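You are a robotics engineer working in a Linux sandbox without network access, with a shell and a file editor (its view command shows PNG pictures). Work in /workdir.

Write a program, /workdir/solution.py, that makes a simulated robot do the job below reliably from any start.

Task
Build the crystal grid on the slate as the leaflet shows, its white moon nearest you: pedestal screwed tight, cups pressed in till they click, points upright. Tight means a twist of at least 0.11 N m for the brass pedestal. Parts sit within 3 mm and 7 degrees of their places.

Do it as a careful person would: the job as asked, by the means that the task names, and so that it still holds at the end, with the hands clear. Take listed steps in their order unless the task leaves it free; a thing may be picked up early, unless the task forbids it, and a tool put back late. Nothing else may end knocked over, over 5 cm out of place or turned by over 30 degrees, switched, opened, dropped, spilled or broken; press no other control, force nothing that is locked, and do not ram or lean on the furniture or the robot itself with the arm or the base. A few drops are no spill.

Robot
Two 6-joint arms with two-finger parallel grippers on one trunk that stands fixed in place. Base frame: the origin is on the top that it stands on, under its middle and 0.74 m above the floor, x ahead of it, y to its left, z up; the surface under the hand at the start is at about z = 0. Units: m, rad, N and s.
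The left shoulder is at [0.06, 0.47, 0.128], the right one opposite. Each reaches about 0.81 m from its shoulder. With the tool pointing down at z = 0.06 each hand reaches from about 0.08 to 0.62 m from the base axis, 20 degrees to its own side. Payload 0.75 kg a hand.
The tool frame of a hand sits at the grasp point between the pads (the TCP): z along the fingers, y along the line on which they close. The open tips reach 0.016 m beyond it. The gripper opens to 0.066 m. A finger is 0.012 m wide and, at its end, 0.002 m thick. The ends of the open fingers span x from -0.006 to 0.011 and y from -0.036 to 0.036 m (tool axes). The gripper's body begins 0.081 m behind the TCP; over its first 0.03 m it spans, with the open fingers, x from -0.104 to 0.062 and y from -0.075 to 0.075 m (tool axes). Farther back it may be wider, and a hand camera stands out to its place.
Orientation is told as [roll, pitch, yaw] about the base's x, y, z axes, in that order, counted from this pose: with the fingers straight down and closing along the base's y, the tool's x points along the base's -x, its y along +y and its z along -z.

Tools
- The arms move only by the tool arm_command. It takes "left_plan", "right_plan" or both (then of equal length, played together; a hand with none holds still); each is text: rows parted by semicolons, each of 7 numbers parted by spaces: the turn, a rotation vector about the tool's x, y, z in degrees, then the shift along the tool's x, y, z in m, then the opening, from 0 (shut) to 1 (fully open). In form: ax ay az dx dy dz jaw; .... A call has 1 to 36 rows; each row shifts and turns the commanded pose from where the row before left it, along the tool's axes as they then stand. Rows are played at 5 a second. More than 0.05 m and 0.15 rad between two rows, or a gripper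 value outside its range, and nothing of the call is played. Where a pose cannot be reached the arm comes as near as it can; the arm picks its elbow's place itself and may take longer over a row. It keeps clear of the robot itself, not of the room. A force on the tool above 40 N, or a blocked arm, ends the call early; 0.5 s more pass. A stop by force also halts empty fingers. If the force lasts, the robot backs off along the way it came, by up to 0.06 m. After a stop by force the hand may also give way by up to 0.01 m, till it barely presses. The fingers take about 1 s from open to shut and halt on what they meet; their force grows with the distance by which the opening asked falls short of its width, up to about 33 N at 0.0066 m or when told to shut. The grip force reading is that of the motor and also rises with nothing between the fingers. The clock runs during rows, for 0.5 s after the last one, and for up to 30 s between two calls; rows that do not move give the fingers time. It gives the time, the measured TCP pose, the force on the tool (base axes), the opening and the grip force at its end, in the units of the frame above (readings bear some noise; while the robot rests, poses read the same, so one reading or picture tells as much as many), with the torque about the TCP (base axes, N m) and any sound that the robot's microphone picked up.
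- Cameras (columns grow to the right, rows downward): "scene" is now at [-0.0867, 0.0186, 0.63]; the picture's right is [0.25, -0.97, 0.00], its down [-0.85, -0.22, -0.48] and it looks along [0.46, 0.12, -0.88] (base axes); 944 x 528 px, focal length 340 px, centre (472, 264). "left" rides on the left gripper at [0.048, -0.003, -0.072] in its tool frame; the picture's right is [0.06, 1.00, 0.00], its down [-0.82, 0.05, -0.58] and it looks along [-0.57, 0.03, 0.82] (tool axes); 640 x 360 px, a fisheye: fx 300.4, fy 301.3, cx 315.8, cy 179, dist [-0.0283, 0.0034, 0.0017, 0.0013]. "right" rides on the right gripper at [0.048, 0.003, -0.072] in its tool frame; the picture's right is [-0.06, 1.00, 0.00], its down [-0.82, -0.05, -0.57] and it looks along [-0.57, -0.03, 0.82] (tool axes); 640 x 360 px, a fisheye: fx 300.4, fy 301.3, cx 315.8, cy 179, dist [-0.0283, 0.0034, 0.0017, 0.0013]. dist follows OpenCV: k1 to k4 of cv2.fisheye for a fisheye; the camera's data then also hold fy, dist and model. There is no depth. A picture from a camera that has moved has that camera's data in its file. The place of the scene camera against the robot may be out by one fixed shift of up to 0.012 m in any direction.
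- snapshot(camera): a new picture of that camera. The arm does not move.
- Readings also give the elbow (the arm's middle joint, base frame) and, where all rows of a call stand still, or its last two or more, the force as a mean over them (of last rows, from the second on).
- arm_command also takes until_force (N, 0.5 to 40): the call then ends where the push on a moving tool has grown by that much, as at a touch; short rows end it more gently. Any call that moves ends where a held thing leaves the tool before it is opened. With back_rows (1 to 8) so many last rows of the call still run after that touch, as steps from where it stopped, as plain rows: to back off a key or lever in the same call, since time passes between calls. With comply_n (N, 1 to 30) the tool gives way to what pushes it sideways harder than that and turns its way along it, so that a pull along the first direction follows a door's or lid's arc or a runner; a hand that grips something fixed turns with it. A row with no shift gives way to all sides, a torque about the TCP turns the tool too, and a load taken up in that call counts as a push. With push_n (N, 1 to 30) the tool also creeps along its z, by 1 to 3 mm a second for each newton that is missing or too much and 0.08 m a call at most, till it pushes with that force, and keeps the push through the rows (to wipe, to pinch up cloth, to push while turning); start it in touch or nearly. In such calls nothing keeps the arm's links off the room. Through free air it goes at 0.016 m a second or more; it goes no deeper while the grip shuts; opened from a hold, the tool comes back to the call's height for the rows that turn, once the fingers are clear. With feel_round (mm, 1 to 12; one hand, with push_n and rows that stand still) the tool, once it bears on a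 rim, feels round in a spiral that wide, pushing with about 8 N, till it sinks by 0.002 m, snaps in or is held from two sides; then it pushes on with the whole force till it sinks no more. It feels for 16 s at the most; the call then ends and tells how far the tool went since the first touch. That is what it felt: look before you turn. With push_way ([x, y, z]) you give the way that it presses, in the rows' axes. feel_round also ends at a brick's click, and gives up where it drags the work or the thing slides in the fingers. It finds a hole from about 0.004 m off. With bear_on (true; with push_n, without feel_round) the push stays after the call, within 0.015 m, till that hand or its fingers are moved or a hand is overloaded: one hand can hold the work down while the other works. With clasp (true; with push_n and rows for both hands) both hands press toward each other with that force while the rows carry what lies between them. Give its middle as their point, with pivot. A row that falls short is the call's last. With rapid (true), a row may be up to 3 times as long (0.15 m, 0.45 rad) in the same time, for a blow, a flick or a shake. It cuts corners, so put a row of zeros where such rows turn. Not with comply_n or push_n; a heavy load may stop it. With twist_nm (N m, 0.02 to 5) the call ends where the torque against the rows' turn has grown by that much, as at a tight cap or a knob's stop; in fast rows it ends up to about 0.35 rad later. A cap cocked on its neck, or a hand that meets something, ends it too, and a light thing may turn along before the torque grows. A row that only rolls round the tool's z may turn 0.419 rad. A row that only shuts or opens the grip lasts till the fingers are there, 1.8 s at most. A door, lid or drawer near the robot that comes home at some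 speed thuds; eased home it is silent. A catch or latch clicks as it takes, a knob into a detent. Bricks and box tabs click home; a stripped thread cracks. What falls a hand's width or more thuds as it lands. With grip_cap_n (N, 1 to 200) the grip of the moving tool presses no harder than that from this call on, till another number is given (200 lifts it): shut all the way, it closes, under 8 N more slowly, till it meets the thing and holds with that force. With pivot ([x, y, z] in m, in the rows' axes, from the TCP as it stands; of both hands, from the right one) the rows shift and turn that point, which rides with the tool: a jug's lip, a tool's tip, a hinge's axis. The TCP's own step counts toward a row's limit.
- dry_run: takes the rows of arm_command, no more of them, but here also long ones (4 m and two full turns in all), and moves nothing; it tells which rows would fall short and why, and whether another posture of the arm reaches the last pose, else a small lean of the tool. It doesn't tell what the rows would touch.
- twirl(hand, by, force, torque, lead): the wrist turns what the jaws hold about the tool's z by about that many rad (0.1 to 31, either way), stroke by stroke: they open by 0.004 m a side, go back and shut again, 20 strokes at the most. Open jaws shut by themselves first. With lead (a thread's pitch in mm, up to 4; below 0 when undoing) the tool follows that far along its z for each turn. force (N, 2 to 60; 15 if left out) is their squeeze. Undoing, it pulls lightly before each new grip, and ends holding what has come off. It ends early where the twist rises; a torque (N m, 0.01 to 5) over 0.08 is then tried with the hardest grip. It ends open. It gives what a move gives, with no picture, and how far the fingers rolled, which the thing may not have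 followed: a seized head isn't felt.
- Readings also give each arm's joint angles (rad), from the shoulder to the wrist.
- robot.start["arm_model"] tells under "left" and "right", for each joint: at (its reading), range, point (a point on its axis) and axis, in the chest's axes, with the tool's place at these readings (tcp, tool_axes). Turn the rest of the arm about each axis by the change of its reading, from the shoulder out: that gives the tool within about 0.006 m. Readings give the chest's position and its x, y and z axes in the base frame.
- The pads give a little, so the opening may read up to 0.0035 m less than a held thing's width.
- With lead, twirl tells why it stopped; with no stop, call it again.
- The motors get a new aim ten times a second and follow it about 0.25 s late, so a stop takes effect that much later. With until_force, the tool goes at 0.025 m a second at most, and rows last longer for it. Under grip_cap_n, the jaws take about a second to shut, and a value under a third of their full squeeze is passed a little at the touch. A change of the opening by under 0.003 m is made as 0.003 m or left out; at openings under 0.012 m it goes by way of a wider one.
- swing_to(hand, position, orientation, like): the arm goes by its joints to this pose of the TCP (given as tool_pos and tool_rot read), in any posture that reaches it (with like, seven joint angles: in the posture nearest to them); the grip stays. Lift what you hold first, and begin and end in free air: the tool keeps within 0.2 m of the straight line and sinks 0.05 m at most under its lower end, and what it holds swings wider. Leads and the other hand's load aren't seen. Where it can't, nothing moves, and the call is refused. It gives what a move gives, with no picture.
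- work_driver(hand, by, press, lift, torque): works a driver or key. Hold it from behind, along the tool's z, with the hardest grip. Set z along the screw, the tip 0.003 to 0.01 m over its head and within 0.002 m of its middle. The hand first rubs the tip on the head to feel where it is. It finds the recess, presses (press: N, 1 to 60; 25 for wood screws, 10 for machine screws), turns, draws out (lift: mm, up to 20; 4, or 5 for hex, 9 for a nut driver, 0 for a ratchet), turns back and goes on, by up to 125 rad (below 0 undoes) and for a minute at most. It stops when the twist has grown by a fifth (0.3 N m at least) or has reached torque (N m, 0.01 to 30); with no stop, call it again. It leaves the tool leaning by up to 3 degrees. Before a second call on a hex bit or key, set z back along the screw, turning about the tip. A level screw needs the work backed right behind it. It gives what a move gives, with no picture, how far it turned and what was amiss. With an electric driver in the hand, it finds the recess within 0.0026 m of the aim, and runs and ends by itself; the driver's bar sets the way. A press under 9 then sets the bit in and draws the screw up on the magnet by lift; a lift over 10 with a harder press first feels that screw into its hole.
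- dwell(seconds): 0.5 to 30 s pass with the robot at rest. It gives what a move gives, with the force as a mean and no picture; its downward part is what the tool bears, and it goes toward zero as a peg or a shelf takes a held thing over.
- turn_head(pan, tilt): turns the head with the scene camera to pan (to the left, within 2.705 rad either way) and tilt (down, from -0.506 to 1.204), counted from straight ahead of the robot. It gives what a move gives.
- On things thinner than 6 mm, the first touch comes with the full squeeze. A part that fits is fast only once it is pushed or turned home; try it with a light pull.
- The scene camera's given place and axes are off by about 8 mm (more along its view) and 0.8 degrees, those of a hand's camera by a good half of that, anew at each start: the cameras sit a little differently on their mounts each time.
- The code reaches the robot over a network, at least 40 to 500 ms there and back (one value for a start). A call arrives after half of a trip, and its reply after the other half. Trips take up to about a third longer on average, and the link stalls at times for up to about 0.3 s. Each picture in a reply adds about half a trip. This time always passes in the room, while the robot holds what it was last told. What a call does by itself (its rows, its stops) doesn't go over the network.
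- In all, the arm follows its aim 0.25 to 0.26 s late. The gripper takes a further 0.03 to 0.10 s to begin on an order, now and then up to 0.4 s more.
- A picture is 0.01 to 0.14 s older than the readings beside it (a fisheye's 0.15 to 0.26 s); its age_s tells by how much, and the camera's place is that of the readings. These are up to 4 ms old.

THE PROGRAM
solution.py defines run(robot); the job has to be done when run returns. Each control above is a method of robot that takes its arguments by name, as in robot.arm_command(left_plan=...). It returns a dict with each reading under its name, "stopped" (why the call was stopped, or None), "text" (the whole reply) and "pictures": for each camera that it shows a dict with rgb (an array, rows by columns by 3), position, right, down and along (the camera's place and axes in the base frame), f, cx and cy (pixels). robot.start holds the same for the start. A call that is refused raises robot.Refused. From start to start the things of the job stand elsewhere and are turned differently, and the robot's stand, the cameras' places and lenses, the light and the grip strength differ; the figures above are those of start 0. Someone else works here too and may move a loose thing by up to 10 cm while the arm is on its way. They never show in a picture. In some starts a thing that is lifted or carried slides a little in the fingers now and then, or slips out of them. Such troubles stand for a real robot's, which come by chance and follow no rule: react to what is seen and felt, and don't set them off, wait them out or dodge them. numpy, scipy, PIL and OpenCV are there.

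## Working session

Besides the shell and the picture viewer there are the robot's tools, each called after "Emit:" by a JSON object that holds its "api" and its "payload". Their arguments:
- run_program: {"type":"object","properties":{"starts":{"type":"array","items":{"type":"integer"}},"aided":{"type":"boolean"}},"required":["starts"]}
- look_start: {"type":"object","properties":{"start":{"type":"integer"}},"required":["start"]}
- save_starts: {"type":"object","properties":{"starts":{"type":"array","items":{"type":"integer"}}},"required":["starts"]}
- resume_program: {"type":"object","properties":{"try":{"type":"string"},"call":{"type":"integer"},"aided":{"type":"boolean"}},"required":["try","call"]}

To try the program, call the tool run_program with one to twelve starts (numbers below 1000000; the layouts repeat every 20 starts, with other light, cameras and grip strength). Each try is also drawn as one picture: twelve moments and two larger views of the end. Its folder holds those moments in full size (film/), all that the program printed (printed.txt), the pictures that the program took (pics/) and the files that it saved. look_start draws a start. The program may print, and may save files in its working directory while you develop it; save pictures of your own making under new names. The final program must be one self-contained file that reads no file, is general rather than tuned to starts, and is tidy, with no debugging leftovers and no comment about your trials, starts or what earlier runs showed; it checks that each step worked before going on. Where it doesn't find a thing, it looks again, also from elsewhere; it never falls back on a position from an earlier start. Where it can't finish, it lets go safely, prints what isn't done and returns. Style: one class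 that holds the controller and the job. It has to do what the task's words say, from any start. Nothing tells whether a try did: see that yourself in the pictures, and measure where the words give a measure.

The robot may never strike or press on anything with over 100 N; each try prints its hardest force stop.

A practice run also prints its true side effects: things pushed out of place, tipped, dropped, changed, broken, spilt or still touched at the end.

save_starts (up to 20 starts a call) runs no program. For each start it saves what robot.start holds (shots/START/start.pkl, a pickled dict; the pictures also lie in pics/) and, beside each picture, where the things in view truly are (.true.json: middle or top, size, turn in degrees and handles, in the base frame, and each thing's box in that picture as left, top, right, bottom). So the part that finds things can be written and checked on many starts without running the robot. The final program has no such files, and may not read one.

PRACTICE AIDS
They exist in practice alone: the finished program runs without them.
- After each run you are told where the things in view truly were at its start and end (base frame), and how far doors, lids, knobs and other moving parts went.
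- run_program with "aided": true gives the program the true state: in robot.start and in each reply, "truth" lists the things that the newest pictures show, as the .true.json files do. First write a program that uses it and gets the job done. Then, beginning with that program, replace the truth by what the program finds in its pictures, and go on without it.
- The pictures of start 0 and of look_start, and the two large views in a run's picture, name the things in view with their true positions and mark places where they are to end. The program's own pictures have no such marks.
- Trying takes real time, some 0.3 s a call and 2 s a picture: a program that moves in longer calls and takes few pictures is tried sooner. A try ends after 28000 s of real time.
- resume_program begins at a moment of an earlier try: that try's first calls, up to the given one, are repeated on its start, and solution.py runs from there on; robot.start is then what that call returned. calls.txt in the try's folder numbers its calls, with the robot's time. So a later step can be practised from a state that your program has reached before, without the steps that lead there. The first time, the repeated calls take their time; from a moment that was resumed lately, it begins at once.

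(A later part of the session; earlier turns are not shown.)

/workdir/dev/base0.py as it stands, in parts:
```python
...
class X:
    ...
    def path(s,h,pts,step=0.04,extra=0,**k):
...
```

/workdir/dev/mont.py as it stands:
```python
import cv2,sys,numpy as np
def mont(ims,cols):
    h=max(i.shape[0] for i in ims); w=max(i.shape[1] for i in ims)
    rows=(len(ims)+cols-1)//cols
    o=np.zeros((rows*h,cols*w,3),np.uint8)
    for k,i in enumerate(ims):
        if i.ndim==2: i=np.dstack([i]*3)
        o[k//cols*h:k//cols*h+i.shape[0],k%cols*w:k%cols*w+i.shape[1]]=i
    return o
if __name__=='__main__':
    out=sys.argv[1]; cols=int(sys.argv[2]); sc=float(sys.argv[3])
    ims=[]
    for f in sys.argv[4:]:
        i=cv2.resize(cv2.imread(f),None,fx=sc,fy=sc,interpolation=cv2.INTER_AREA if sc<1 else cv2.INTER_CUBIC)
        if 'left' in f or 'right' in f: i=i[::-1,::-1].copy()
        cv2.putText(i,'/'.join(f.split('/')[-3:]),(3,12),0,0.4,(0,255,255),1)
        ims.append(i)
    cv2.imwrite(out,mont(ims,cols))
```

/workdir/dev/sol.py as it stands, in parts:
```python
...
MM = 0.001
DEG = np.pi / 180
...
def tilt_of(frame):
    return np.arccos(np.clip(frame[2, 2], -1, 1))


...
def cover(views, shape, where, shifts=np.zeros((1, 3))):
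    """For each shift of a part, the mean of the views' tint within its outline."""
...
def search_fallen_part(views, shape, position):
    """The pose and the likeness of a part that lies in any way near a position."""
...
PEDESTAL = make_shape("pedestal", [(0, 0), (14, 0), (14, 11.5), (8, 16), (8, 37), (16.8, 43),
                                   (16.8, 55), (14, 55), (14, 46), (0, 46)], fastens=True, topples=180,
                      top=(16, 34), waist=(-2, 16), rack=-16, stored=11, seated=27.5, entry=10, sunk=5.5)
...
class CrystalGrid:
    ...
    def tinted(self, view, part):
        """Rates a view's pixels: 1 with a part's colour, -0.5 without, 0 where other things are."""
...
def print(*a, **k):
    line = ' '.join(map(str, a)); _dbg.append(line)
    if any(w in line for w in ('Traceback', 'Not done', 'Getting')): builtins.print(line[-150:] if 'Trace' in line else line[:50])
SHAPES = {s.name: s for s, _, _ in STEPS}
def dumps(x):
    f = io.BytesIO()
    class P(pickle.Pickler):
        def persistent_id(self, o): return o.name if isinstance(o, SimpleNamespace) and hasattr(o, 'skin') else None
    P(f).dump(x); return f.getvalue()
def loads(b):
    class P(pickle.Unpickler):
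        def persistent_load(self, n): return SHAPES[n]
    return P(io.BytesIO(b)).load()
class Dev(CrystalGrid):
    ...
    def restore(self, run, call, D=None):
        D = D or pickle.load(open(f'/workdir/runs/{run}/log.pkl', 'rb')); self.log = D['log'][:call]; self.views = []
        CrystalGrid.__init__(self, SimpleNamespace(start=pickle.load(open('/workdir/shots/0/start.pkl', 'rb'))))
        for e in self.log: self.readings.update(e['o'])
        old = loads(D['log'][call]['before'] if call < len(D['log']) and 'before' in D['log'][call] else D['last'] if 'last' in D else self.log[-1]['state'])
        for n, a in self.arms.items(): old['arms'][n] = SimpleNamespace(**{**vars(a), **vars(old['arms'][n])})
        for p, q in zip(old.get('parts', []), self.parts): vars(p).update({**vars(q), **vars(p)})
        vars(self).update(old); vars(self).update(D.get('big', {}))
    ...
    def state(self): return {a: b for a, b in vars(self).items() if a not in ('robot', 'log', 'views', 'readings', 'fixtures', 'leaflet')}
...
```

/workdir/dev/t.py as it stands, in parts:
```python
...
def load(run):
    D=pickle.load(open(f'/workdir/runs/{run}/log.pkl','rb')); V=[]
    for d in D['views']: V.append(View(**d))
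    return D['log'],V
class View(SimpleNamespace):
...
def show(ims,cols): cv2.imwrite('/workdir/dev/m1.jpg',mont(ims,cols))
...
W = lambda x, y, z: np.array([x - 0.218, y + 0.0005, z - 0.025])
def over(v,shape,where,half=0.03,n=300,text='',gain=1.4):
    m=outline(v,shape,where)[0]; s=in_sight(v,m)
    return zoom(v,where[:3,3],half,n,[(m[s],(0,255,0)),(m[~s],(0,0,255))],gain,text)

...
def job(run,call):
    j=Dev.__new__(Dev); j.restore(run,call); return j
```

```bash
cd /workdir; grep -n -B12 -A6 -m2 "does not reach" runs/024_start13/dbg.txt | cut -c1-200; echo; grep -n -A60 "== brass pedestal" runs/024_start6/dbg.txt | cut -c1-180 | head -90
```

```text
101-  sweep [ 3.7 -1.9 18.2  0.1 15.1  4.4] [  1.5 -13.3  10.2  -2.8  -2.3  -6.6] [8.3 3.7 4.2 0.6 3.1 1.4]
102-  choose 0.04 of 0.04 lean 0 yaw 4
103-  sweep [12.7  5.6  8.5 -0.8 17.6 -0.5] [-4.2  0.4 -1.5  8.9 10.4  4.2] [1.9 2.3 4.4 5.1 3.2 6.9]
104-  held [ -2.3   0.  -24.2] -> [-1.  -0.   0.5  0.1  0.6 -0. ] 0.60 | [-1.  -0.   0.5  0.1  0.6 -0. ] 0.60 w 31.4 
105-  slate [ 0.   0.2 -0.2  0.   0.   0.1] 2814
106- 134   273s lined up [ 0.2  1.2 12.6  0.2 -0.1  0.1] F [2.3, 5.6, -0.2] 0.03 w 31.4 33.5
107- 135   274s sink [-0.4  1.3 10.   0.2  0.2 -0. ] F [0.4, 0.5, 1.3] 0.01 w 31.4 32.9
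108- 136   275s sink [-0.4  0.9  8.5  0.2  0.1  0. ] F [1.1, 2.0, 0.9] 0.04 w 31.4 33.0
109- 137   276s sink [-0.2  0.9  7.3  0.3  0.1  0. ] F [1.3, 3.0, 7.4] 0.02 w 31.4 33.0
110- 138   277s sink [-0.1  1.3  7.1  0.4  0.   0.1] F [1.3, 2.0, 6.6] 0.04 w 31.4 33.6
111- 139   280s rock [-0.4  0.3  5.   0.2  0.1 -0.3] F [-1.5, -6.6, 0.2] -0.04 w 31.4 33.2
112-  slate [-0.2  0.2 -0.   0.   0.1  0. ] 3168
113:The brass pedestal: the right arm does not reach there.
114-== brass pedestal 146
115-  slate [ 0.   0.  -0.1 -0.1 -0.  -0. ] 1264
116-== brass pedestal 150
117-  choose 0.02 of 0.02 lean 0 yaw 4
118-  choose 0.02 of 0.02 lean 0 yaw 5
119-  choose 0.02 of 0.02 lean 0 yaw -3

40:== brass pedestal 39
41-  choose 0.04 of 0.04 lean 0 yaw 7
42-  far  [-1.1 -1.8  0.   0.1  0.2 -0.2] 0.70 0.81
43-  choose 0.02 of 0.02 lean 0 yaw -3
44-  grip pitch 0 cost 0.00 
45-  near [ 0.1  0.1 -0.2  0.   0.1 -0.2] 0.74
46-  44    88s at grasp [-0.3 -0.2 -0.4 -0.1 -0.1 -0.3] F [0.1, 0.0, 1.9] 0.04 w 52.1 0.1
47-  45    89s gripped [-0.1  0.2 -0.8 -0.1 -0.1 -0.2] F [0.4, -0.3, 3.7] -0.04 w 31.4 32.9
48-  choose 0.02 of 0.02 lean 0 yaw -4
49-DROP brass pedestal 0.44 46
50-The brass pedestal: it slipped out of the left hand.
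51:== brass pedestal 48
52-  slate [ 0.   0.  -0.1 -0.  -0.   0. ] 2030
53-  spot brass pedestal [58. 96. 11.] 56 0.60
54:== brass pedestal 52
55-  choose 0.04 of 0.04 lean 0 yaw -7
56-  choose 0.04 of 0.04 lean 0 yaw 7
57-  choose 0.00 of 0.00 lean 0 yaw 0
58-  STUDY brass pedestal [64.7 92.6 -0.6] tilt 105 0.31 0.47
59-  choose 2.05 of 9.48 lean 3 yaw -61
60-  grip pitch 108 cost 1.59 
61-  near [-1.2  1.   3.7 -0.8  0.9  0.4] 0.15
62-The brass pedestal: it has moved.
63:== brass pedestal 60
64-  slate [ 0.  -0.  -0.1  0.  -0.  -0. ] 2020
65:== brass pedestal 64
66-  choose 0.33 of 0.33 lean 0 yaw 64
67-  choose 0.35 of 0.35 lean 0 yaw -66
68-  choose 0.66 of 0.66 lean 12 yaw 7
69-  STUDY brass pedestal [ 76.2 125.6  -3.7] tilt 140 0.41 0.65
70-  choose 2.35 of 6.40 lean 16 yaw 1
71-  grip pitch 156 cost 1.49 
72-  near [-0.4  0.2 -0.2 -0.3  0.4  0.2] 0.44
73-  75   193s at grasp [ 2.1  1.1  8.5  0.9 -0.4 -0. ] F [-3.2, -11.5, 8.4] 0.11 w 28.1 0.2
74-  76   194s gripped [ 0.7  2.3  8.4  0.8 -0.2 -0.1] F [-4.3, -11.9, 8.6] 0.11 w 23.8 33.0
75-The brass pedestal: the fingers missed it.
76:== brass pedestal 76
77-  slate [-0.4 -1.3 -0.1 -0.  -0.  -0.1] 1984
78-  gone brass pedestal
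79-  spot brass pedestal [58. 94. 11.] 56 0.59
80:== brass pedestal 80
81-  choose 0.04 of 0.04 lean 0 yaw -7
82-  choose 0.04 of 0.04 lean 0 yaw 7
83-  choose 0.00 of 0.00 lean 0 yaw 0
84-  STUDY brass pedestal [58.3 94.4 15. ] tilt 87 0.53 0.49
85-  choose 2.20 of 2.20 lean 16 yaw -67
86-  grip pitch 102 cost 1.03 
87-  near [-0.1  0.   0.3 -0.2  0.2 -0.3] 0.56
88-  90   234s at grasp [ 0.5  0.1 -0.3 -0.1  0.   0.1] F [2.3, -2.9, 0.8] 0.0 w 28.1 0.1
89-  91   236s gripped [-0.1  0.4 -0.3 -0.1  0.1 -0.2] F [2.2, -1.6, 0.6] 0.05 w 14.9 33.0
90-  held [ 0.8  0.  -8.2] -> [0.4 0.2 0.2 0.  0.  0. ] 0.48 | [0.4 0.2 0.3 0.  0.  0. ] 0.48 w 14.9 
91-  handover cost 0.18 pitch 102 7 [-1.  -0.   0.2]
92-  meeting 66 9.5 [ 1.2  0.   1.8  0.5  0.6 -0.8] [ 1.2 -0.3  1.9  0.4  0.7 -0.6]
93-  sweep [11.8  0.  18.5  5.   5.8 -7.5] [-2.4 -5.4 -7.8 -9.4 10.5 13.4] [1.1 1.6 2.1 3.7 6.2 4.5]
94-  sweep [12.2 -2.7 19.5  3.7  7.2 -5.7] [-4.3  2.9 -0.4 -7.9 -3.  12.8] [6.2 5.5 4.5 2.7 5.4 6.2]
95-  held [ 0.4  0.2 -8.4] -> [ 0.1 -0.1 -0.1  0.  -0.   0. ] 0.46 | [ 0.  -0.   0.5 -0.   0.2 -0. ] 0.51 w 14.9 
96-  offered [ 0.6  0.2 -0.1 -0.4 -0.2 -0.3] 0.66
97-  near [-0.4 -0.7  0.1 -0.1 -0.1 -0.1] 0.65
98- 105   261s at grasp [ 0.2  0.1  0.3  0.   0.  -0.1] F [2.4, 2.6, -0.3] -0.01 w 45.9 0.0
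99- 106   262s gripped [-0.3  0.  -0.2 -0.2 -0.  -0.3] F [1.1, 2.3, 0.7] -0.04 w 31.7 33.2
100-  sweep [ 3.7 -1.9 18.1 -0.5 15.3  3.9] [  5.3 -10.6   8.5  -0.1  -8.9  -2.2] [5.  3.9 3.3 3.1 4.9 6.6]
101-  choose 0.69 of 0.69 lean 7 yaw 33
102-  held [  0.7   0.  -23.8] -> [ 0.3  0.4  0.4 -0.4 -0.2 -0. ] 0.66 | [ 0.3  0.4  0.4 -0.4 -0.2 -0. ] 0.66 w 31.7 
103-  slate [-0.3 -1.4  0.1 -0.1  0.  -0.1] 2955
104- 116   278s lined up [ 0.1  0.2 11.8 -0.1  0.1 -0.1] F [-0.1, -0.4, 0.5] -0.07 w 31.7 32.8
105- 117   279s sink [ 0.9  0.7  8.7  0.1 -0.2 -0.1] F [1.8, 5.4, 0.8] 0.04 w 31.7 32.7
106- 118   280s sink [ 0.4  0.8  7.3  0.2 -0.1 -0.2] F [0.3, -1.2, 3.4] -0.02 w 31.7 32.9
107- 119   281s sink [ 0.3  0.8  7.2  0.2 -0.1 -0.1] F [0.2, -0.7, 5.7] -0.07 w 31.7 33.2
108- 120   284s rock [-0.4  0.9  5.6  0.2 -0.1 -0.2] F [-0.6, -0.7, -0.3] -0.07 w 31.7 33.7
109- 121   285s sink [-0.3  0.2  2.7  0.2 -0.2  0. ] F [-0.2, -0.3, 7.2] 0.03 w 31.7 32.6
110-  slate [-0.3 -1.1 -0.1  0.1 -0.  -0.1] 2949
111-The brass pedestal: the right arm does not reach there.
112:== brass pedestal 132
113-The brass pedestal: the right arm does not reach there.
114:== brass pedestal 133
115-The brass pedestal: the right arm does not reach there.
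116:== brass pedestal 134
117-The brass pedestal: the right arm does not reach there.
118:== brass pedestal 135
119-The brass pedestal: the right arm does not reach there.
120:== brass pedestal 136
121-The brass pedestal: the right arm does not reach there.
122:== brass pedestal 137
123-The brass pedestal: the right arm does not reach there.
124-Clearing the right hand: the right arm does not reach there.
125-Clearing the right hand: the right arm does not reach there.
126-Not done: brass pedestal, brass cup, brass cup, brass cup, brass cup, brass cup, brass cup, pink point, white point, pink point, white point, pink point, white point, yellow ba
```

```bash
cd /workdir/dev; cat > f18.py <<'E'
from t import *
np.set_printoptions(precision=3)
run='024_start6'
L,V=load(run)
for c in range(120,134):
    j=job(run,c); a=j.arms['right']; e=L[c]
    print(c,a.angles,a.aim,a.bias, e['control'], len(e['k'].get('right_plan','').split(';')))
print(a.chain.limits,a.offsets, j.arms['left'].chain.limits)
E
python3 f18.py
```

```text
120 [ 1.293  0.631  1.129 -0.111  1.485 -0.54 ] [ 1.3    0.61   1.117 -0.115  1.484 -0.547] [-0.004  0.001  0.006  0.002 -0.001 -0.003] arm_command 2
121 [ 1.294  0.631  1.141 -0.114  1.474 -0.543] [ 1.293  0.626  1.132 -0.113  1.472 -0.546] [-0.004  0.001  0.006  0.002 -0.001 -0.003] arm_command 1
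122 [ 1.294  0.631  1.141 -0.114  1.474 -0.543] [ 1.295  0.621  1.131 -0.116  1.473 -0.545] [-0.004  0.001  0.006  0.002 -0.001 -0.003] arm_command 1
123 [ 1.294  0.631  1.14  -0.116  1.474 -0.545] [ 1.295  0.621  1.131 -0.116  1.473 -0.545] [-0.004  0.001  0.006  0.002 -0.001 -0.003] arm_command 10
124 [ 1.294  0.633  1.143 -0.115  1.468  2.797] [ 1.295  0.621  1.131 -0.116  1.473  2.8  ] [-0.004  0.001  0.006  0.002 -0.001 -0.003] snapshot 1
125 [ 1.294  0.633  1.143 -0.115  1.468  2.797] [ 1.295  0.621  1.131 -0.116  1.473  2.8  ] [-0.004  0.001  0.006  0.002 -0.001 -0.003] arm_command 2
126 [ 1.269  0.547  1.28  -0.044  1.307  2.756] [ 1.261  0.516  1.274 -0.039  1.311  2.749] [-0.001  0.001  0.005 -0.    -0.003 -0.   ] arm_command 1
127 [ 1.265  0.545  1.29  -0.041  1.311  2.751] [ 1.258  0.531  1.276 -0.037  1.317  2.746] [ 0.001 -0.001  0.007 -0.001 -0.004 -0.   ] arm_command 1
128 [ 1.264  0.544  1.286 -0.039  1.312  2.749] [ 1.256  0.539  1.259 -0.036  1.316  2.749] [ 0.002 -0.002  0.008 -0.001 -0.004 -0.001] arm_command 1
129 [ 1.264  0.549  1.279 -0.039  1.312  2.749] [ 1.255  0.541  1.259 -0.037  1.315  2.754] [ 0.003 -0.001  0.006 -0.001 -0.003 -0.001] arm_command 1
130 [ 1.261  0.548  1.289 -0.039  1.304  2.752] [ 1.254  0.519  1.275 -0.038  1.315  2.755] [ 0.003 -0.001  0.008 -0.001 -0.006 -0.001] arm_command 1
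131 [ 1.261  0.547  1.29  -0.039  1.304  2.752] [ 1.254  0.519  1.275 -0.038  1.315  2.755] [ 0.003 -0.001  0.008 -0.001 -0.006 -0.001] arm_command 2
132 [ 1.261  0.548  1.288 -0.039  1.305  2.956] [ 1.258  0.543  1.272 -0.038  1.308  2.966] [ 0.003 -0.001  0.008 -0.001 -0.006 -0.001] arm_command 1
133 [ 1.261  0.547  1.289 -0.04   1.302  2.958] [ 1.258  0.543  1.272 -0.038  1.308  2.966] [ 0.003 -0.001  0.008 -0.001 -0.006 -0.001] arm_command 1
[[-3.054  3.054]
 [-1.815  1.222]
 [ 0.035  3.107]
 [-3.054  3.054]
 [-1.833  2.199]
 [-3.054  3.054]] [ 0.    -0.     0.     0.035  0.002  0.006] [[-3.054  3.054]
 [-1.815  1.222]
 [ 0.035  3.107]
 [-3.054  3.054]
 [-1.833  2.199]
 [-3.054  3.054]]
```

```bash
cd /workdir/dev; cat f3.py; cat > f19.py <<'E'
from t import *
run='024_start6'
L,V=load(run); ims=[]
for i,v in enumerate(V):
    if getattr(v,'what','')=='study':
        for u in V[i-2:i+2]:
            ims.append(over(u,PEDESTAL,v.where,0.06,300,str(u.call)))
show(ims,4)
E
python3 f19.py
```

```text
from t import *
run=sys.argv[1]; a,b=map(int,sys.argv[2:4]); whats=sys.argv[4].split(',') if len(sys.argv)>4 else None
L,V=load(run); ims=[]
for v in V:
    w=getattr(v,'what','')
    if a<=v.call<=b and (whats is None or w in whats):
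        s=SHAPES[v.part.split()[1]] if getattr(v,'part',None) else None
        im=np.clip(v.rgb*1.3,0,255).astype(np.uint8)[...,::-1].copy()
        if hasattr(v,'where'):
            for p in to_pixels(v,outline(v,s,v.where)[0]): cv2.circle(im,tuple((p*16).astype(int)),8,(0,255,0),-1,cv2.LINE_AA,4)
        im=cv2.resize(im,(640,360)); cv2.putText(im,f'{v.call} {v.name} {w}',(3,14),0,0.5,(0,255,255),1); ims.append(im)
show(ims,3 if len(ims)>4 else 2); print(len(ims))
```

View /workdir/dev/m1.jpg

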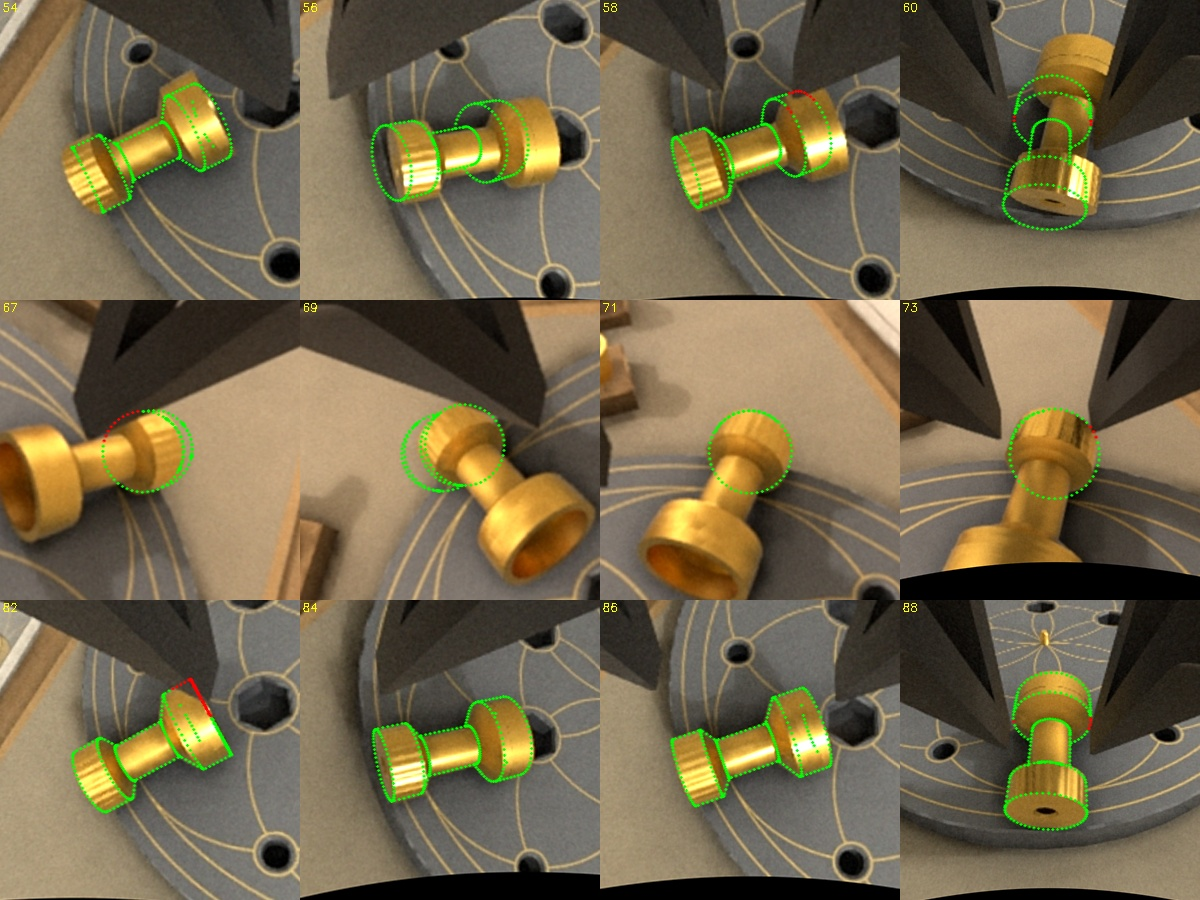

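```bash
cd /workdir/dev; cat > mkstud.py <<'E'
from t import *
import glob,os
out=[]
for d in sorted(glob.glob('../runs/0[12]*')):
    run=os.path.basename(d)
    if run<'016' or not os.path.exists(d+'/log.pkl'): continue
    D=pickle.load(open(d+'/log.pkl','rb')); L=D['log']; V=[View(**x) for x in D['views']]
    for i,v in enumerate(V):
        if getattr(v,'what','')=='study' and i>=2:
            try:
                j=Dev.__new__(Dev); j.restore(run,v.call-1,D)
            except Exception as e: print(run,e); continue
            rough=v.rough if hasattr(v,'rough') else v.where
            part=min((p for p in j.parts if p.name==v.part and p.where is not None),key=lambda p:norm(p.where[:3,3]-rough[:3,3]))
            T=L[v.call-1]['o'].get('truth',[])
            out.append(dict(run=run,call=v.call,views=D['views'][i-2:i+1],state=dumps(j.state()),leaflet=j.leaflet,fixtures=j.fixtures[::3].astype(np.float32),index=[k for k,p in enumerate(j.parts) if p is part][0],truth=T))
pickle.dump(out,open('studies.pkl','wb')); print(len(out)); print(out[-1]['truth'][:4])
E
python3 mkstud.py
```

```text
213
[{'name': 'amethyst ball', 'centre': [0.309, -0.142, 0.031], 'size': [0.044, 0.044, 0.044], 'yaw': 101.0, 'tilt': 26, 'foot_top_z': [0.001, 0.061]}, {'name': 'red stone ball', 'centre': [0.125, 0.052, 0.052], 'size': [0.03, 0.03, 0.03], 'yaw': 120.0, 'tilt': 0, 'foot_top_z': [0.037, 0.067]}, {'name': 'milky quartz point', 'centre': [0.157, -0.002, 0.042], 'size': [0.02, 0.023, 0.056], 'yaw': 30.0, 'tilt': 0, 'foot_top_z': [0.014, 0.07]}, {'name': 'orange stone ball', 'centre': [0.219, 0.106, 0.052], 'size': [0.03, 0.03, 0.03], 'yaw': 90.0, 'tilt': 8, 'foot_top_z': [0.034, 0.07]}]
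```

```bash
cd /workdir/dev; cat > evstud.py <<'E'
from t import *
import time
from multiprocessing import Pool
cv2.setNumThreads(1)
S=pickle.load(open('studies.pkl','rb'))
NAME={'brass pedestal':'pedestal','brass cup':'cup','pink point':'rose','white point':'milky','purple amethyst':'amethyst'}
def prep(s):
    j=Dev.__new__(Dev); vars(j).update(loads(s['state'])); j.leaflet=s['leaflet']; j.fixtures=s['fixtures']; j.views=[]
    part=j.parts[s['index']]; V=[j.tinted(View(**v),part) for v in s['views']]
    T=[t for t in s['truth'] if NAME.get(part.name,part.colour+' stone') in t['name'] and 'centre' in t and max(t['size'])<0.07]
    return j,part,V,T
def one(i):
    s=S[i]; j,part,V,T=prep(s); t0=time.process_time()
    w,sc=FIT(j,V,part); dt=time.process_time()-t0
    if not T: return i,part.name,sc,None,None,None,dt,w,cover(V,part.shape,w)[0]
    t=min(T,key=lambda t:norm(W(*t['centre'])-part.where[:3,3]))
    return i,part.name,sc,norm(w[:3,3]-W(*t['centre']))/MM,0 if part.shape.rolls else tilt_of(w)/DEG-t['tilt'],norm((part.where[:3,3]-W(*t['centre']))[:2])/MM,dt,w,cover(V,part.shape,w)[0]
def main(fit,idx=None):
    global FIT; FIT=fit
    R=Pool(2).map(one,idx or range(len(S)),1); good=[]
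    for i,n,sc,e,tl,d,dt,w,c in R:
        if e is None or e>4 or abs(tl)>7: print(i,S[i]['run'],S[i]['call'],n,'score %.2f cover %.2f'%(sc,c),e and 'err %.1f tilt %.0f (fit %.0f) rough off %.0f'%(e,tl,tilt_of(w)/DEG,d))
        else: good.append((n.split()[1],sc,c))
    for k in SHAPES:
        g=np.array([x[1:] for x in good if x[0]==k])
        if len(g): print(k,len(g),np.percentile(g[:,0],[0,10,50])*100,np.percentile(g[:,1],[0,10,50])*100)
    print('time',np.mean([r[6] for r in R])); pickle.dump(R,open('ev.pkl','wb'))
if __name__=='__main__': main(lambda j,V,p:search_fallen_part(V,p.shape,p.where[:3,3]))
E
export OMP_NUM_THREADS=1 OPENBLAS_NUM_THREADS=1; time python3 evstud.py
```

```text
Still running in the background as job /tmp/bash_jobs.1000/b487222ecf05 (pid 5357).
```

```bash
cat /tmp/bash_jobs.1000/b487222ecf05/std*
```

```text
real	10m41.136s
user	20m39.654s
sys	0m24.174s
0 018_start0 339 pink point score 0.72 cover 0.99 None
10 019_start1 227 brass cup score 0.28 cover 0.73 err 203.4 tilt 167 (fit 167) rough off 207
11 019_start1 237 brass cup score 0.43 cover 0.98 err 205.0 tilt 6 (fit 6) rough off 208
12 019_start1 251 brass cup score 0.48 cover 0.85 err 211.4 tilt 144 (fit 144) rough off 201
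13 019_start1 265 brass cup score 0.48 cover 0.77 err 203.6 tilt 40 (fit 40) rough off 202
14 019_start1 279 brass cup score 0.50 cover 0.77 err 204.1 tilt 33 (fit 33) rough off 197
15 019_start1 296 brass cup score 0.52 cover 1.00 err 204.1 tilt 7 (fit 7) rough off 197
16 019_start1 312 brass cup score 0.54 cover 1.00 err 205.6 tilt 10 (fit 10) rough off 199
17 019_start1 330 brass cup score 0.50 cover 1.00 err 208.1 tilt 30 (fit 30) rough off 201
18 019_start1 345 brass cup score 0.50 cover 0.79 err 211.0 tilt 144 (fit 144) rough off 204
19 019_start1 376 brass cup score 0.28 cover 0.70 err 139.5 tilt 163 (fit 163) rough off 143
20 019_start1 386 brass cup score 0.42 cover 1.00 err 141.9 tilt 4 (fit 4) rough off 145
21 019_start1 400 brass cup score 0.48 cover 0.79 err 148.4 tilt 144 (fit 144) rough off 139
22 019_start1 412 brass cup score 0.51 cover 0.80 err 148.6 tilt 147 (fit 147) rough off 140
23 019_start1 426 brass cup score 0.56 cover 1.00 err 141.5 tilt 10 (fit 10) rough off 140
24 019_start1 442 brass cup score 0.49 cover 0.81 err 148.4 tilt 145 (fit 145) rough off 138
25 019_start1 454 brass cup score 0.51 cover 0.86 err 148.0 tilt 147 (fit 147) rough off 140
26 019_start1 468 brass cup score 0.56 cover 1.00 err 141.4 tilt 9 (fit 9) rough off 140
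27 019_start1 484 brass cup score 0.50 cover 0.81 err 148.2 tilt 145 (fit 145) rough off 137
28 019_start1 509 brass cup score 0.30 cover 0.66 err 140.1 tilt 175 (fit 175) rough off 142
29 019_start1 519 brass cup score 0.41 cover 0.96 err 138.9 tilt 12 (fit 12) rough off 143
30 019_start1 535 brass cup score 0.50 cover 1.00 err 144.7 tilt 28 (fit 28) rough off 136
31 019_start1 552 brass cup score 0.50 cover 0.82 err 148.4 tilt 143 (fit 143) rough off 142
32 019_start1 566 brass cup score 0.57 cover 1.00 err 141.2 tilt 9 (fit 9) rough off 140
33 019_start1 580 brass cup score 0.49 cover 0.78 err 140.2 tilt 37 (fit 37) rough off 138
34 019_start1 595 brass cup score 0.54 cover 1.00 err 142.0 tilt 12 (fit 12) rough off 134
35 019_start1 609 brass cup score 0.51 cover 0.80 err 140.5 tilt 34 (fit 34) rough off 137
36 019_start1 625 brass cup score 0.54 cover 1.00 err 141.7 tilt 7 (fit 7) rough off 135
37 019_start1 653 brass cup score 0.28 cover 0.70 err 139.9 tilt 167 (fit 167) rough off 143
38 019_start1 663 brass cup score 0.35 cover 0.86 err 142.7 tilt 17 (fit 17) rough off 143
39 019_start1 680 brass cup score 0.50 cover 0.81 err 148.6 tilt 142 (fit 142) rough off 140
40 019_start1 692 brass cup score 0.51 cover 0.79 err 140.7 tilt 34 (fit 34) rough off 140
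41 019_start1 704 brass cup score 0.47 cover 0.83 err 142.0 tilt 7 (fit 7) rough off 135
42 019_start1 720 brass cup score 0.52 cover 1.00 err 142.4 tilt 20 (fit 20) rough off 137
43 019_start1 732 brass cup score 0.51 cover 0.80 err 140.4 tilt 34 (fit 34) rough off 138
44 019_start1 744 brass cup score 0.49 cover 0.81 err 141.1 tilt 32 (fit 32) rough off 135
45 019_start1 761 brass cup score 0.54 cover 1.00 err 144.1 tilt 27 (fit 27) rough off 135
46 019_start1 834 pink point score 0.67 cover 0.96 None
48 019_start1 953 pink point score 0.77 cover 0.96 None
49 019_start1 963 pink point score 0.77 cover 0.94 None
50 019_start1 973 pink point score 0.78 cover 0.93 None
51 019_start1 983 pink point score 0.78 cover 0.92 None
52 019_start1 993 pink point score 0.79 cover 0.95 None
53 019_start1 1003 pink point score 0.79 cover 0.94 None
54 019_start1 1013 pink point score 0.77 cover 0.89 None
55 019_start1 1023 pink point score 0.78 cover 0.91 None
56 019_start1 1033 pink point score 0.77 cover 0.93 None
57 019_start1 1057 pink point score 0.77 cover 0.90 None
58 019_start1 1067 pink point score 0.77 cover 0.93 None
59 019_start1 1077 pink point score 0.79 cover 0.95 None
60 019_start1 1087 pink point score 0.78 cover 0.91 None
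61 019_start1 1097 pink point score 0.78 cover 0.93 None
62 019_start1 1107 pink point score 0.78 cover 0.95 None
63 019_start1 1117 pink point score 0.78 cover 0.90 None
64 019_start1 1127 pink point score 0.78 cover 0.90 None
65 019_start1 1137 pink point score 0.78 cover 0.93 None
78 019_start1 1551 yellow ball score 0.51 cover 0.80 err 24.7 tilt 0 (fit 1) rough off 7
81 019_start1 1614 yellow ball score 0.28 cover 0.65 err 46.0 tilt 0 (fit 1) rough off 6
94 019_start1 1964 purple amethyst score 0.37 cover 0.95 err 28.6 tilt 0 (fit 1) rough off 5
99 019_start1 2084 yellow ball score 0.81 cover 0.60 err 5.9 tilt 0 (fit 1) rough off 1
102 019_start2 211 brass cup score 0.66 cover 0.90 err 60.4 tilt 1 (fit 1) rough off 62
104 019_start2 380 pink point score 0.58 cover 0.74 None
110 019_start3 215 brass cup score 0.61 cover 0.87 err 156.7 tilt 179 (fit 179) rough off 151
112 019_start3 447 pink point score 0.58 cover 0.64 None
116 019_start3 816 yellow ball score 0.87 cover 0.76 err 5.9 tilt 0 (fit 1) rough off 1
119 019_start3 902 yellow ball score 0.88 cover 0.77 err 5.3 tilt 0 (fit 0) rough off 0
126 019_start3 1169 purple amethyst score 0.71 cover 0.54 err 4.5 tilt 0 (fit 2) rough off 13
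127 019_start4 216 brass cup score 0.77 cover 0.87 err 89.7 tilt 1 (fit 1) rough off 88
130 019_start4 349 brass cup score 0.79 cover 0.65 err 250.0 tilt 1 (fit 1) rough off 251
131 019_start4 366 brass cup score 0.77 cover 0.75 err 108.9 tilt 1 (fit 1) rough off 107
132 019_start4 454 pink point score 0.59 cover 0.74 None
137 020_start3 215 brass cup score 0.61 cover 0.87 err 157.0 tilt 178 (fit 178) rough off 151
142 024_start10 356 brass cup score 0.54 cover 0.71 err 113.4 tilt 89 (fit 89) rough off 110
143 024_start10 402 brass cup score 0.72 cover 0.88 err 523.7 tilt 0 (fit 0) rough off 525
144 024_start10 440 brass cup score 0.52 cover 0.81 err 324.2 tilt 90 (fit 90) rough off 324
147 024_start10 882 purple amethyst score 0.43 cover 0.55 err 20.0 tilt 0 (fit 0) rough off 12
150 024_start11 240 brass cup score 0.64 cover 0.82 err 175.7 tilt 15 (fit 15) rough off 177
153 024_start11 360 brass cup score 0.78 cover 0.44 err 140.9 tilt 3 (fit 3) rough off 148
154 024_start11 444 pink point score 0.57 cover 0.69 None
155 024_start11 486 pink point score 0.67 cover 0.97 None
162 024_start12 219 brass cup score 0.67 cover 0.92 err 86.8 tilt 1 (fit 1) rough off 86
170 024_start13 318 brass cup score 0.73 cover 0.95 err 60.4 tilt 1 (fit 1) rough off 60
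186 024_start14 434 pink point score 0.60 cover 0.85 None
189 024_start6 58 brass pedestal score 0.31 cover 0.47 err 17.2 tilt 19 (fit 105) rough off 1
190 024_start6 71 brass pedestal score 0.41 cover 0.65 err 39.8 tilt 54 (fit 140) rough off 7
192 024_start7 209 brass cup score 0.68 cover 0.90 err 59.6 tilt 0 (fit 0) rough off 60
196 024_start7 453 pink point score 0.72 cover 0.99 None
197 024_start7 506 pink point score 0.67 cover 0.94 None
201 024_start8 208 brass cup score 0.72 cover 0.86 err 134.3 tilt 1 (fit 1) rough off 140
202 024_start8 228 brass cup score 0.79 cover 0.64 err 169.0 tilt 0 (fit 0) rough off 176
203 024_start8 269 brass cup score 0.79 cover 0.70 err 280.7 tilt 0 (fit 0) rough off 288
204 024_start8 310 brass cup score 0.80 cover 0.79 err 391.1 tilt 0 (fit 0) rough off 394
208 024_start9 45 brass pedestal score 0.14 cover -0.18 err 128.3 tilt 47 (fit 47) rough off 88
210 024_start9 223 brass cup score 0.74 cover 0.83 err 104.3 tilt 1 (fit 1) rough off 102
211 024_start9 380 pink point score 0.67 cover 0.99 None
pedestal 21 [44.6 53.3 70.3] [47.8 51.8 67.1]
cup 13 [58.5 65.5 69.3] [72.8 75.8 85.9]
point 31 [58.7 61.4 69. ] [27.3 64.9 76.3]
ball 45 [61.4 77.1 85.3] [48.1 77.8 95.1]
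amethyst 8 [65.1 67.  76.3] [44.2 57.5 78.3]
time 5.706275140985914
```

```bash
cd /workdir/dev; cat > f20.py <<'E'
from evstud import *
R={r[0]:r for r in pickle.load(open('ev.pkl','rb'))}; ims=[]
for i in map(int,sys.argv[1:]):
    j,p,V,T=prep(S[i])
    for v in V: ims.append(over(v,p.shape,R[i][7],0.06,240,'%d %.2f'%(i,R[i][2])))
show(ims,6)
E
python3 f20.py 78 81 94 147 99 116 126 142; python3 -c "
import pickle
S=pickle.load(open('studies.pkl','rb'))
for i in (142,196):
  for t in S[i]['truth']: print(t)
" | cut -c1-170 | grep -v stone
```

```text
{'name': 'amethyst ball', 'centre': [0.323, -0.23, 0.036], 'size': [0.044, 0.044, 0.044], 'yaw': 90.0, 'tilt': 0, 'foot_top_z': [0.014, 0.058]}
{'name': 'milky quartz point', 'centre': [0.118, 0.34, 0.039], 'size': [0.02, 0.023, 0.056], 'yaw': 98.0, 'tilt': 0, 'foot_top_z': [0.011, 0.067]}
{'name': 'pink calcite point', 'centre': [0.183, 0.34, 0.039], 'size': [0.02, 0.023, 0.056], 'yaw': 115.0, 'tilt': 0, 'foot_top_z': [0.011, 0.067]}
{'name': 'milky quartz point', 'centre': [0.248, 0.34, 0.039], 'size': [0.02, 0.023, 0.056], 'yaw': 132.0, 'tilt': 0, 'foot_top_z': [0.011, 0.067]}
{'name': 'pink calcite point', 'centre': [0.118, -0.34, 0.039], 'size': [0.02, 0.023, 0.056], 'yaw': 149.0, 'tilt': 0, 'foot_top_z': [0.011, 0.067]}
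{'name': 'milky quartz point', 'centre': [0.183, -0.34, 0.039], 'size': [0.02, 0.023, 0.056], 'yaw': 166.0, 'tilt': 0, 'foot_top_z': [0.011, 0.067]}
{'name': 'pink calcite point', 'centre': [0.248, -0.34, 0.039], 'size': [0.02, 0.023, 0.056], 'yaw': -177.0, 'tilt': 0, 'foot_top_z': [0.011, 0.067]}
{'name': 'brass pedestal', 'centre': [0.218, -0.001, 0.053], 'size': [0.034, 0.034, 0.055], 'yaw': -84.0, 'tilt': 0, 'foot_top_z': [0.025, 0.08]}
{'name': 'brass cup', 'centre': [0.118, 0.195, 0.025], 'size': [0.024, 0.024, 0.024], 'yaw': 90.0, 'tilt': 0, 'foot_top_z': [0.013, 0.037]}
{'name': 'brass cup', 'centre': [0.178, 0.195, 0.025], 'size': [0.024, 0.024, 0.024], 'yaw': 90.0, 'tilt': 0, 'foot_top_z': [0.013, 0.037]}
{'name': 'amethyst ball', 'centre': [0.323, -0.23, 0.036], 'size': [0.044, 0.044, 0.044], 'yaw': 90.0, 'tilt': 0, 'foot_top_z': [0.014, 0.058]}
{'name': 'milky quartz point', 'centre': [0.118, 0.34, 0.039], 'size': [0.02, 0.023, 0.056], 'yaw': 98.0, 'tilt': 0, 'foot_top_z': [0.011, 0.067]}
{'name': 'pink calcite point', 'centre': [0.215, 0.24, 0.028], 'size': [0.02, 0.023, 0.056], 'yaw': 48.0, 'tilt': 71, 'foot_top_z': [0.007, 0.049]}
{'name': 'milky quartz point', 'centre': [0.249, 0.052, 0.042], 'size': [0.02, 0.023, 0.056], 'yaw': 90.0, 'tilt': 0, 'foot_top_z': [0.014, 0.07]}
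{'name': 'pink calcite point', 'centre': [0.118, -0.34, 0.039], 'size': [0.02, 0.023, 0.056], 'yaw': 149.0, 'tilt': 0, 'foot_top_z': [0.011, 0.067]}
{'name': 'milky quartz point', 'centre': [0.183, -0.34, 0.039], 'size': [0.02, 0.023, 0.056], 'yaw': 166.0, 'tilt': 0, 'foot_top_z': [0.011, 0.067]}
{'name': 'pink calcite point', 'centre': [0.248, -0.34, 0.039], 'size': [0.02, 0.023, 0.056], 'yaw': -177.0, 'tilt': 0, 'foot_top_z': [0.011, 0.067]}
{'name': 'brass pedestal', 'centre': [0.218, -0.001, 0.053], 'size': [0.034, 0.034, 0.055], 'yaw': 62.0, 'tilt': 0, 'foot_top_z': [0.025, 0.08]}
{'name': 'brass cup', 'centre': [0.125, 0.053, 0.028], 'size': [0.024, 0.024, 0.024], 'yaw': 90.0, 'tilt': 0, 'foot_top_z': [0.016, 0.04]}
{'name': 'brass cup', 'centre': [0.218, 0.107, 0.028], 'size': [0.024, 0.024, 0.024], 'yaw': 158.0, 'tilt': 0, 'foot_top_z': [0.016, 0.04]}
```

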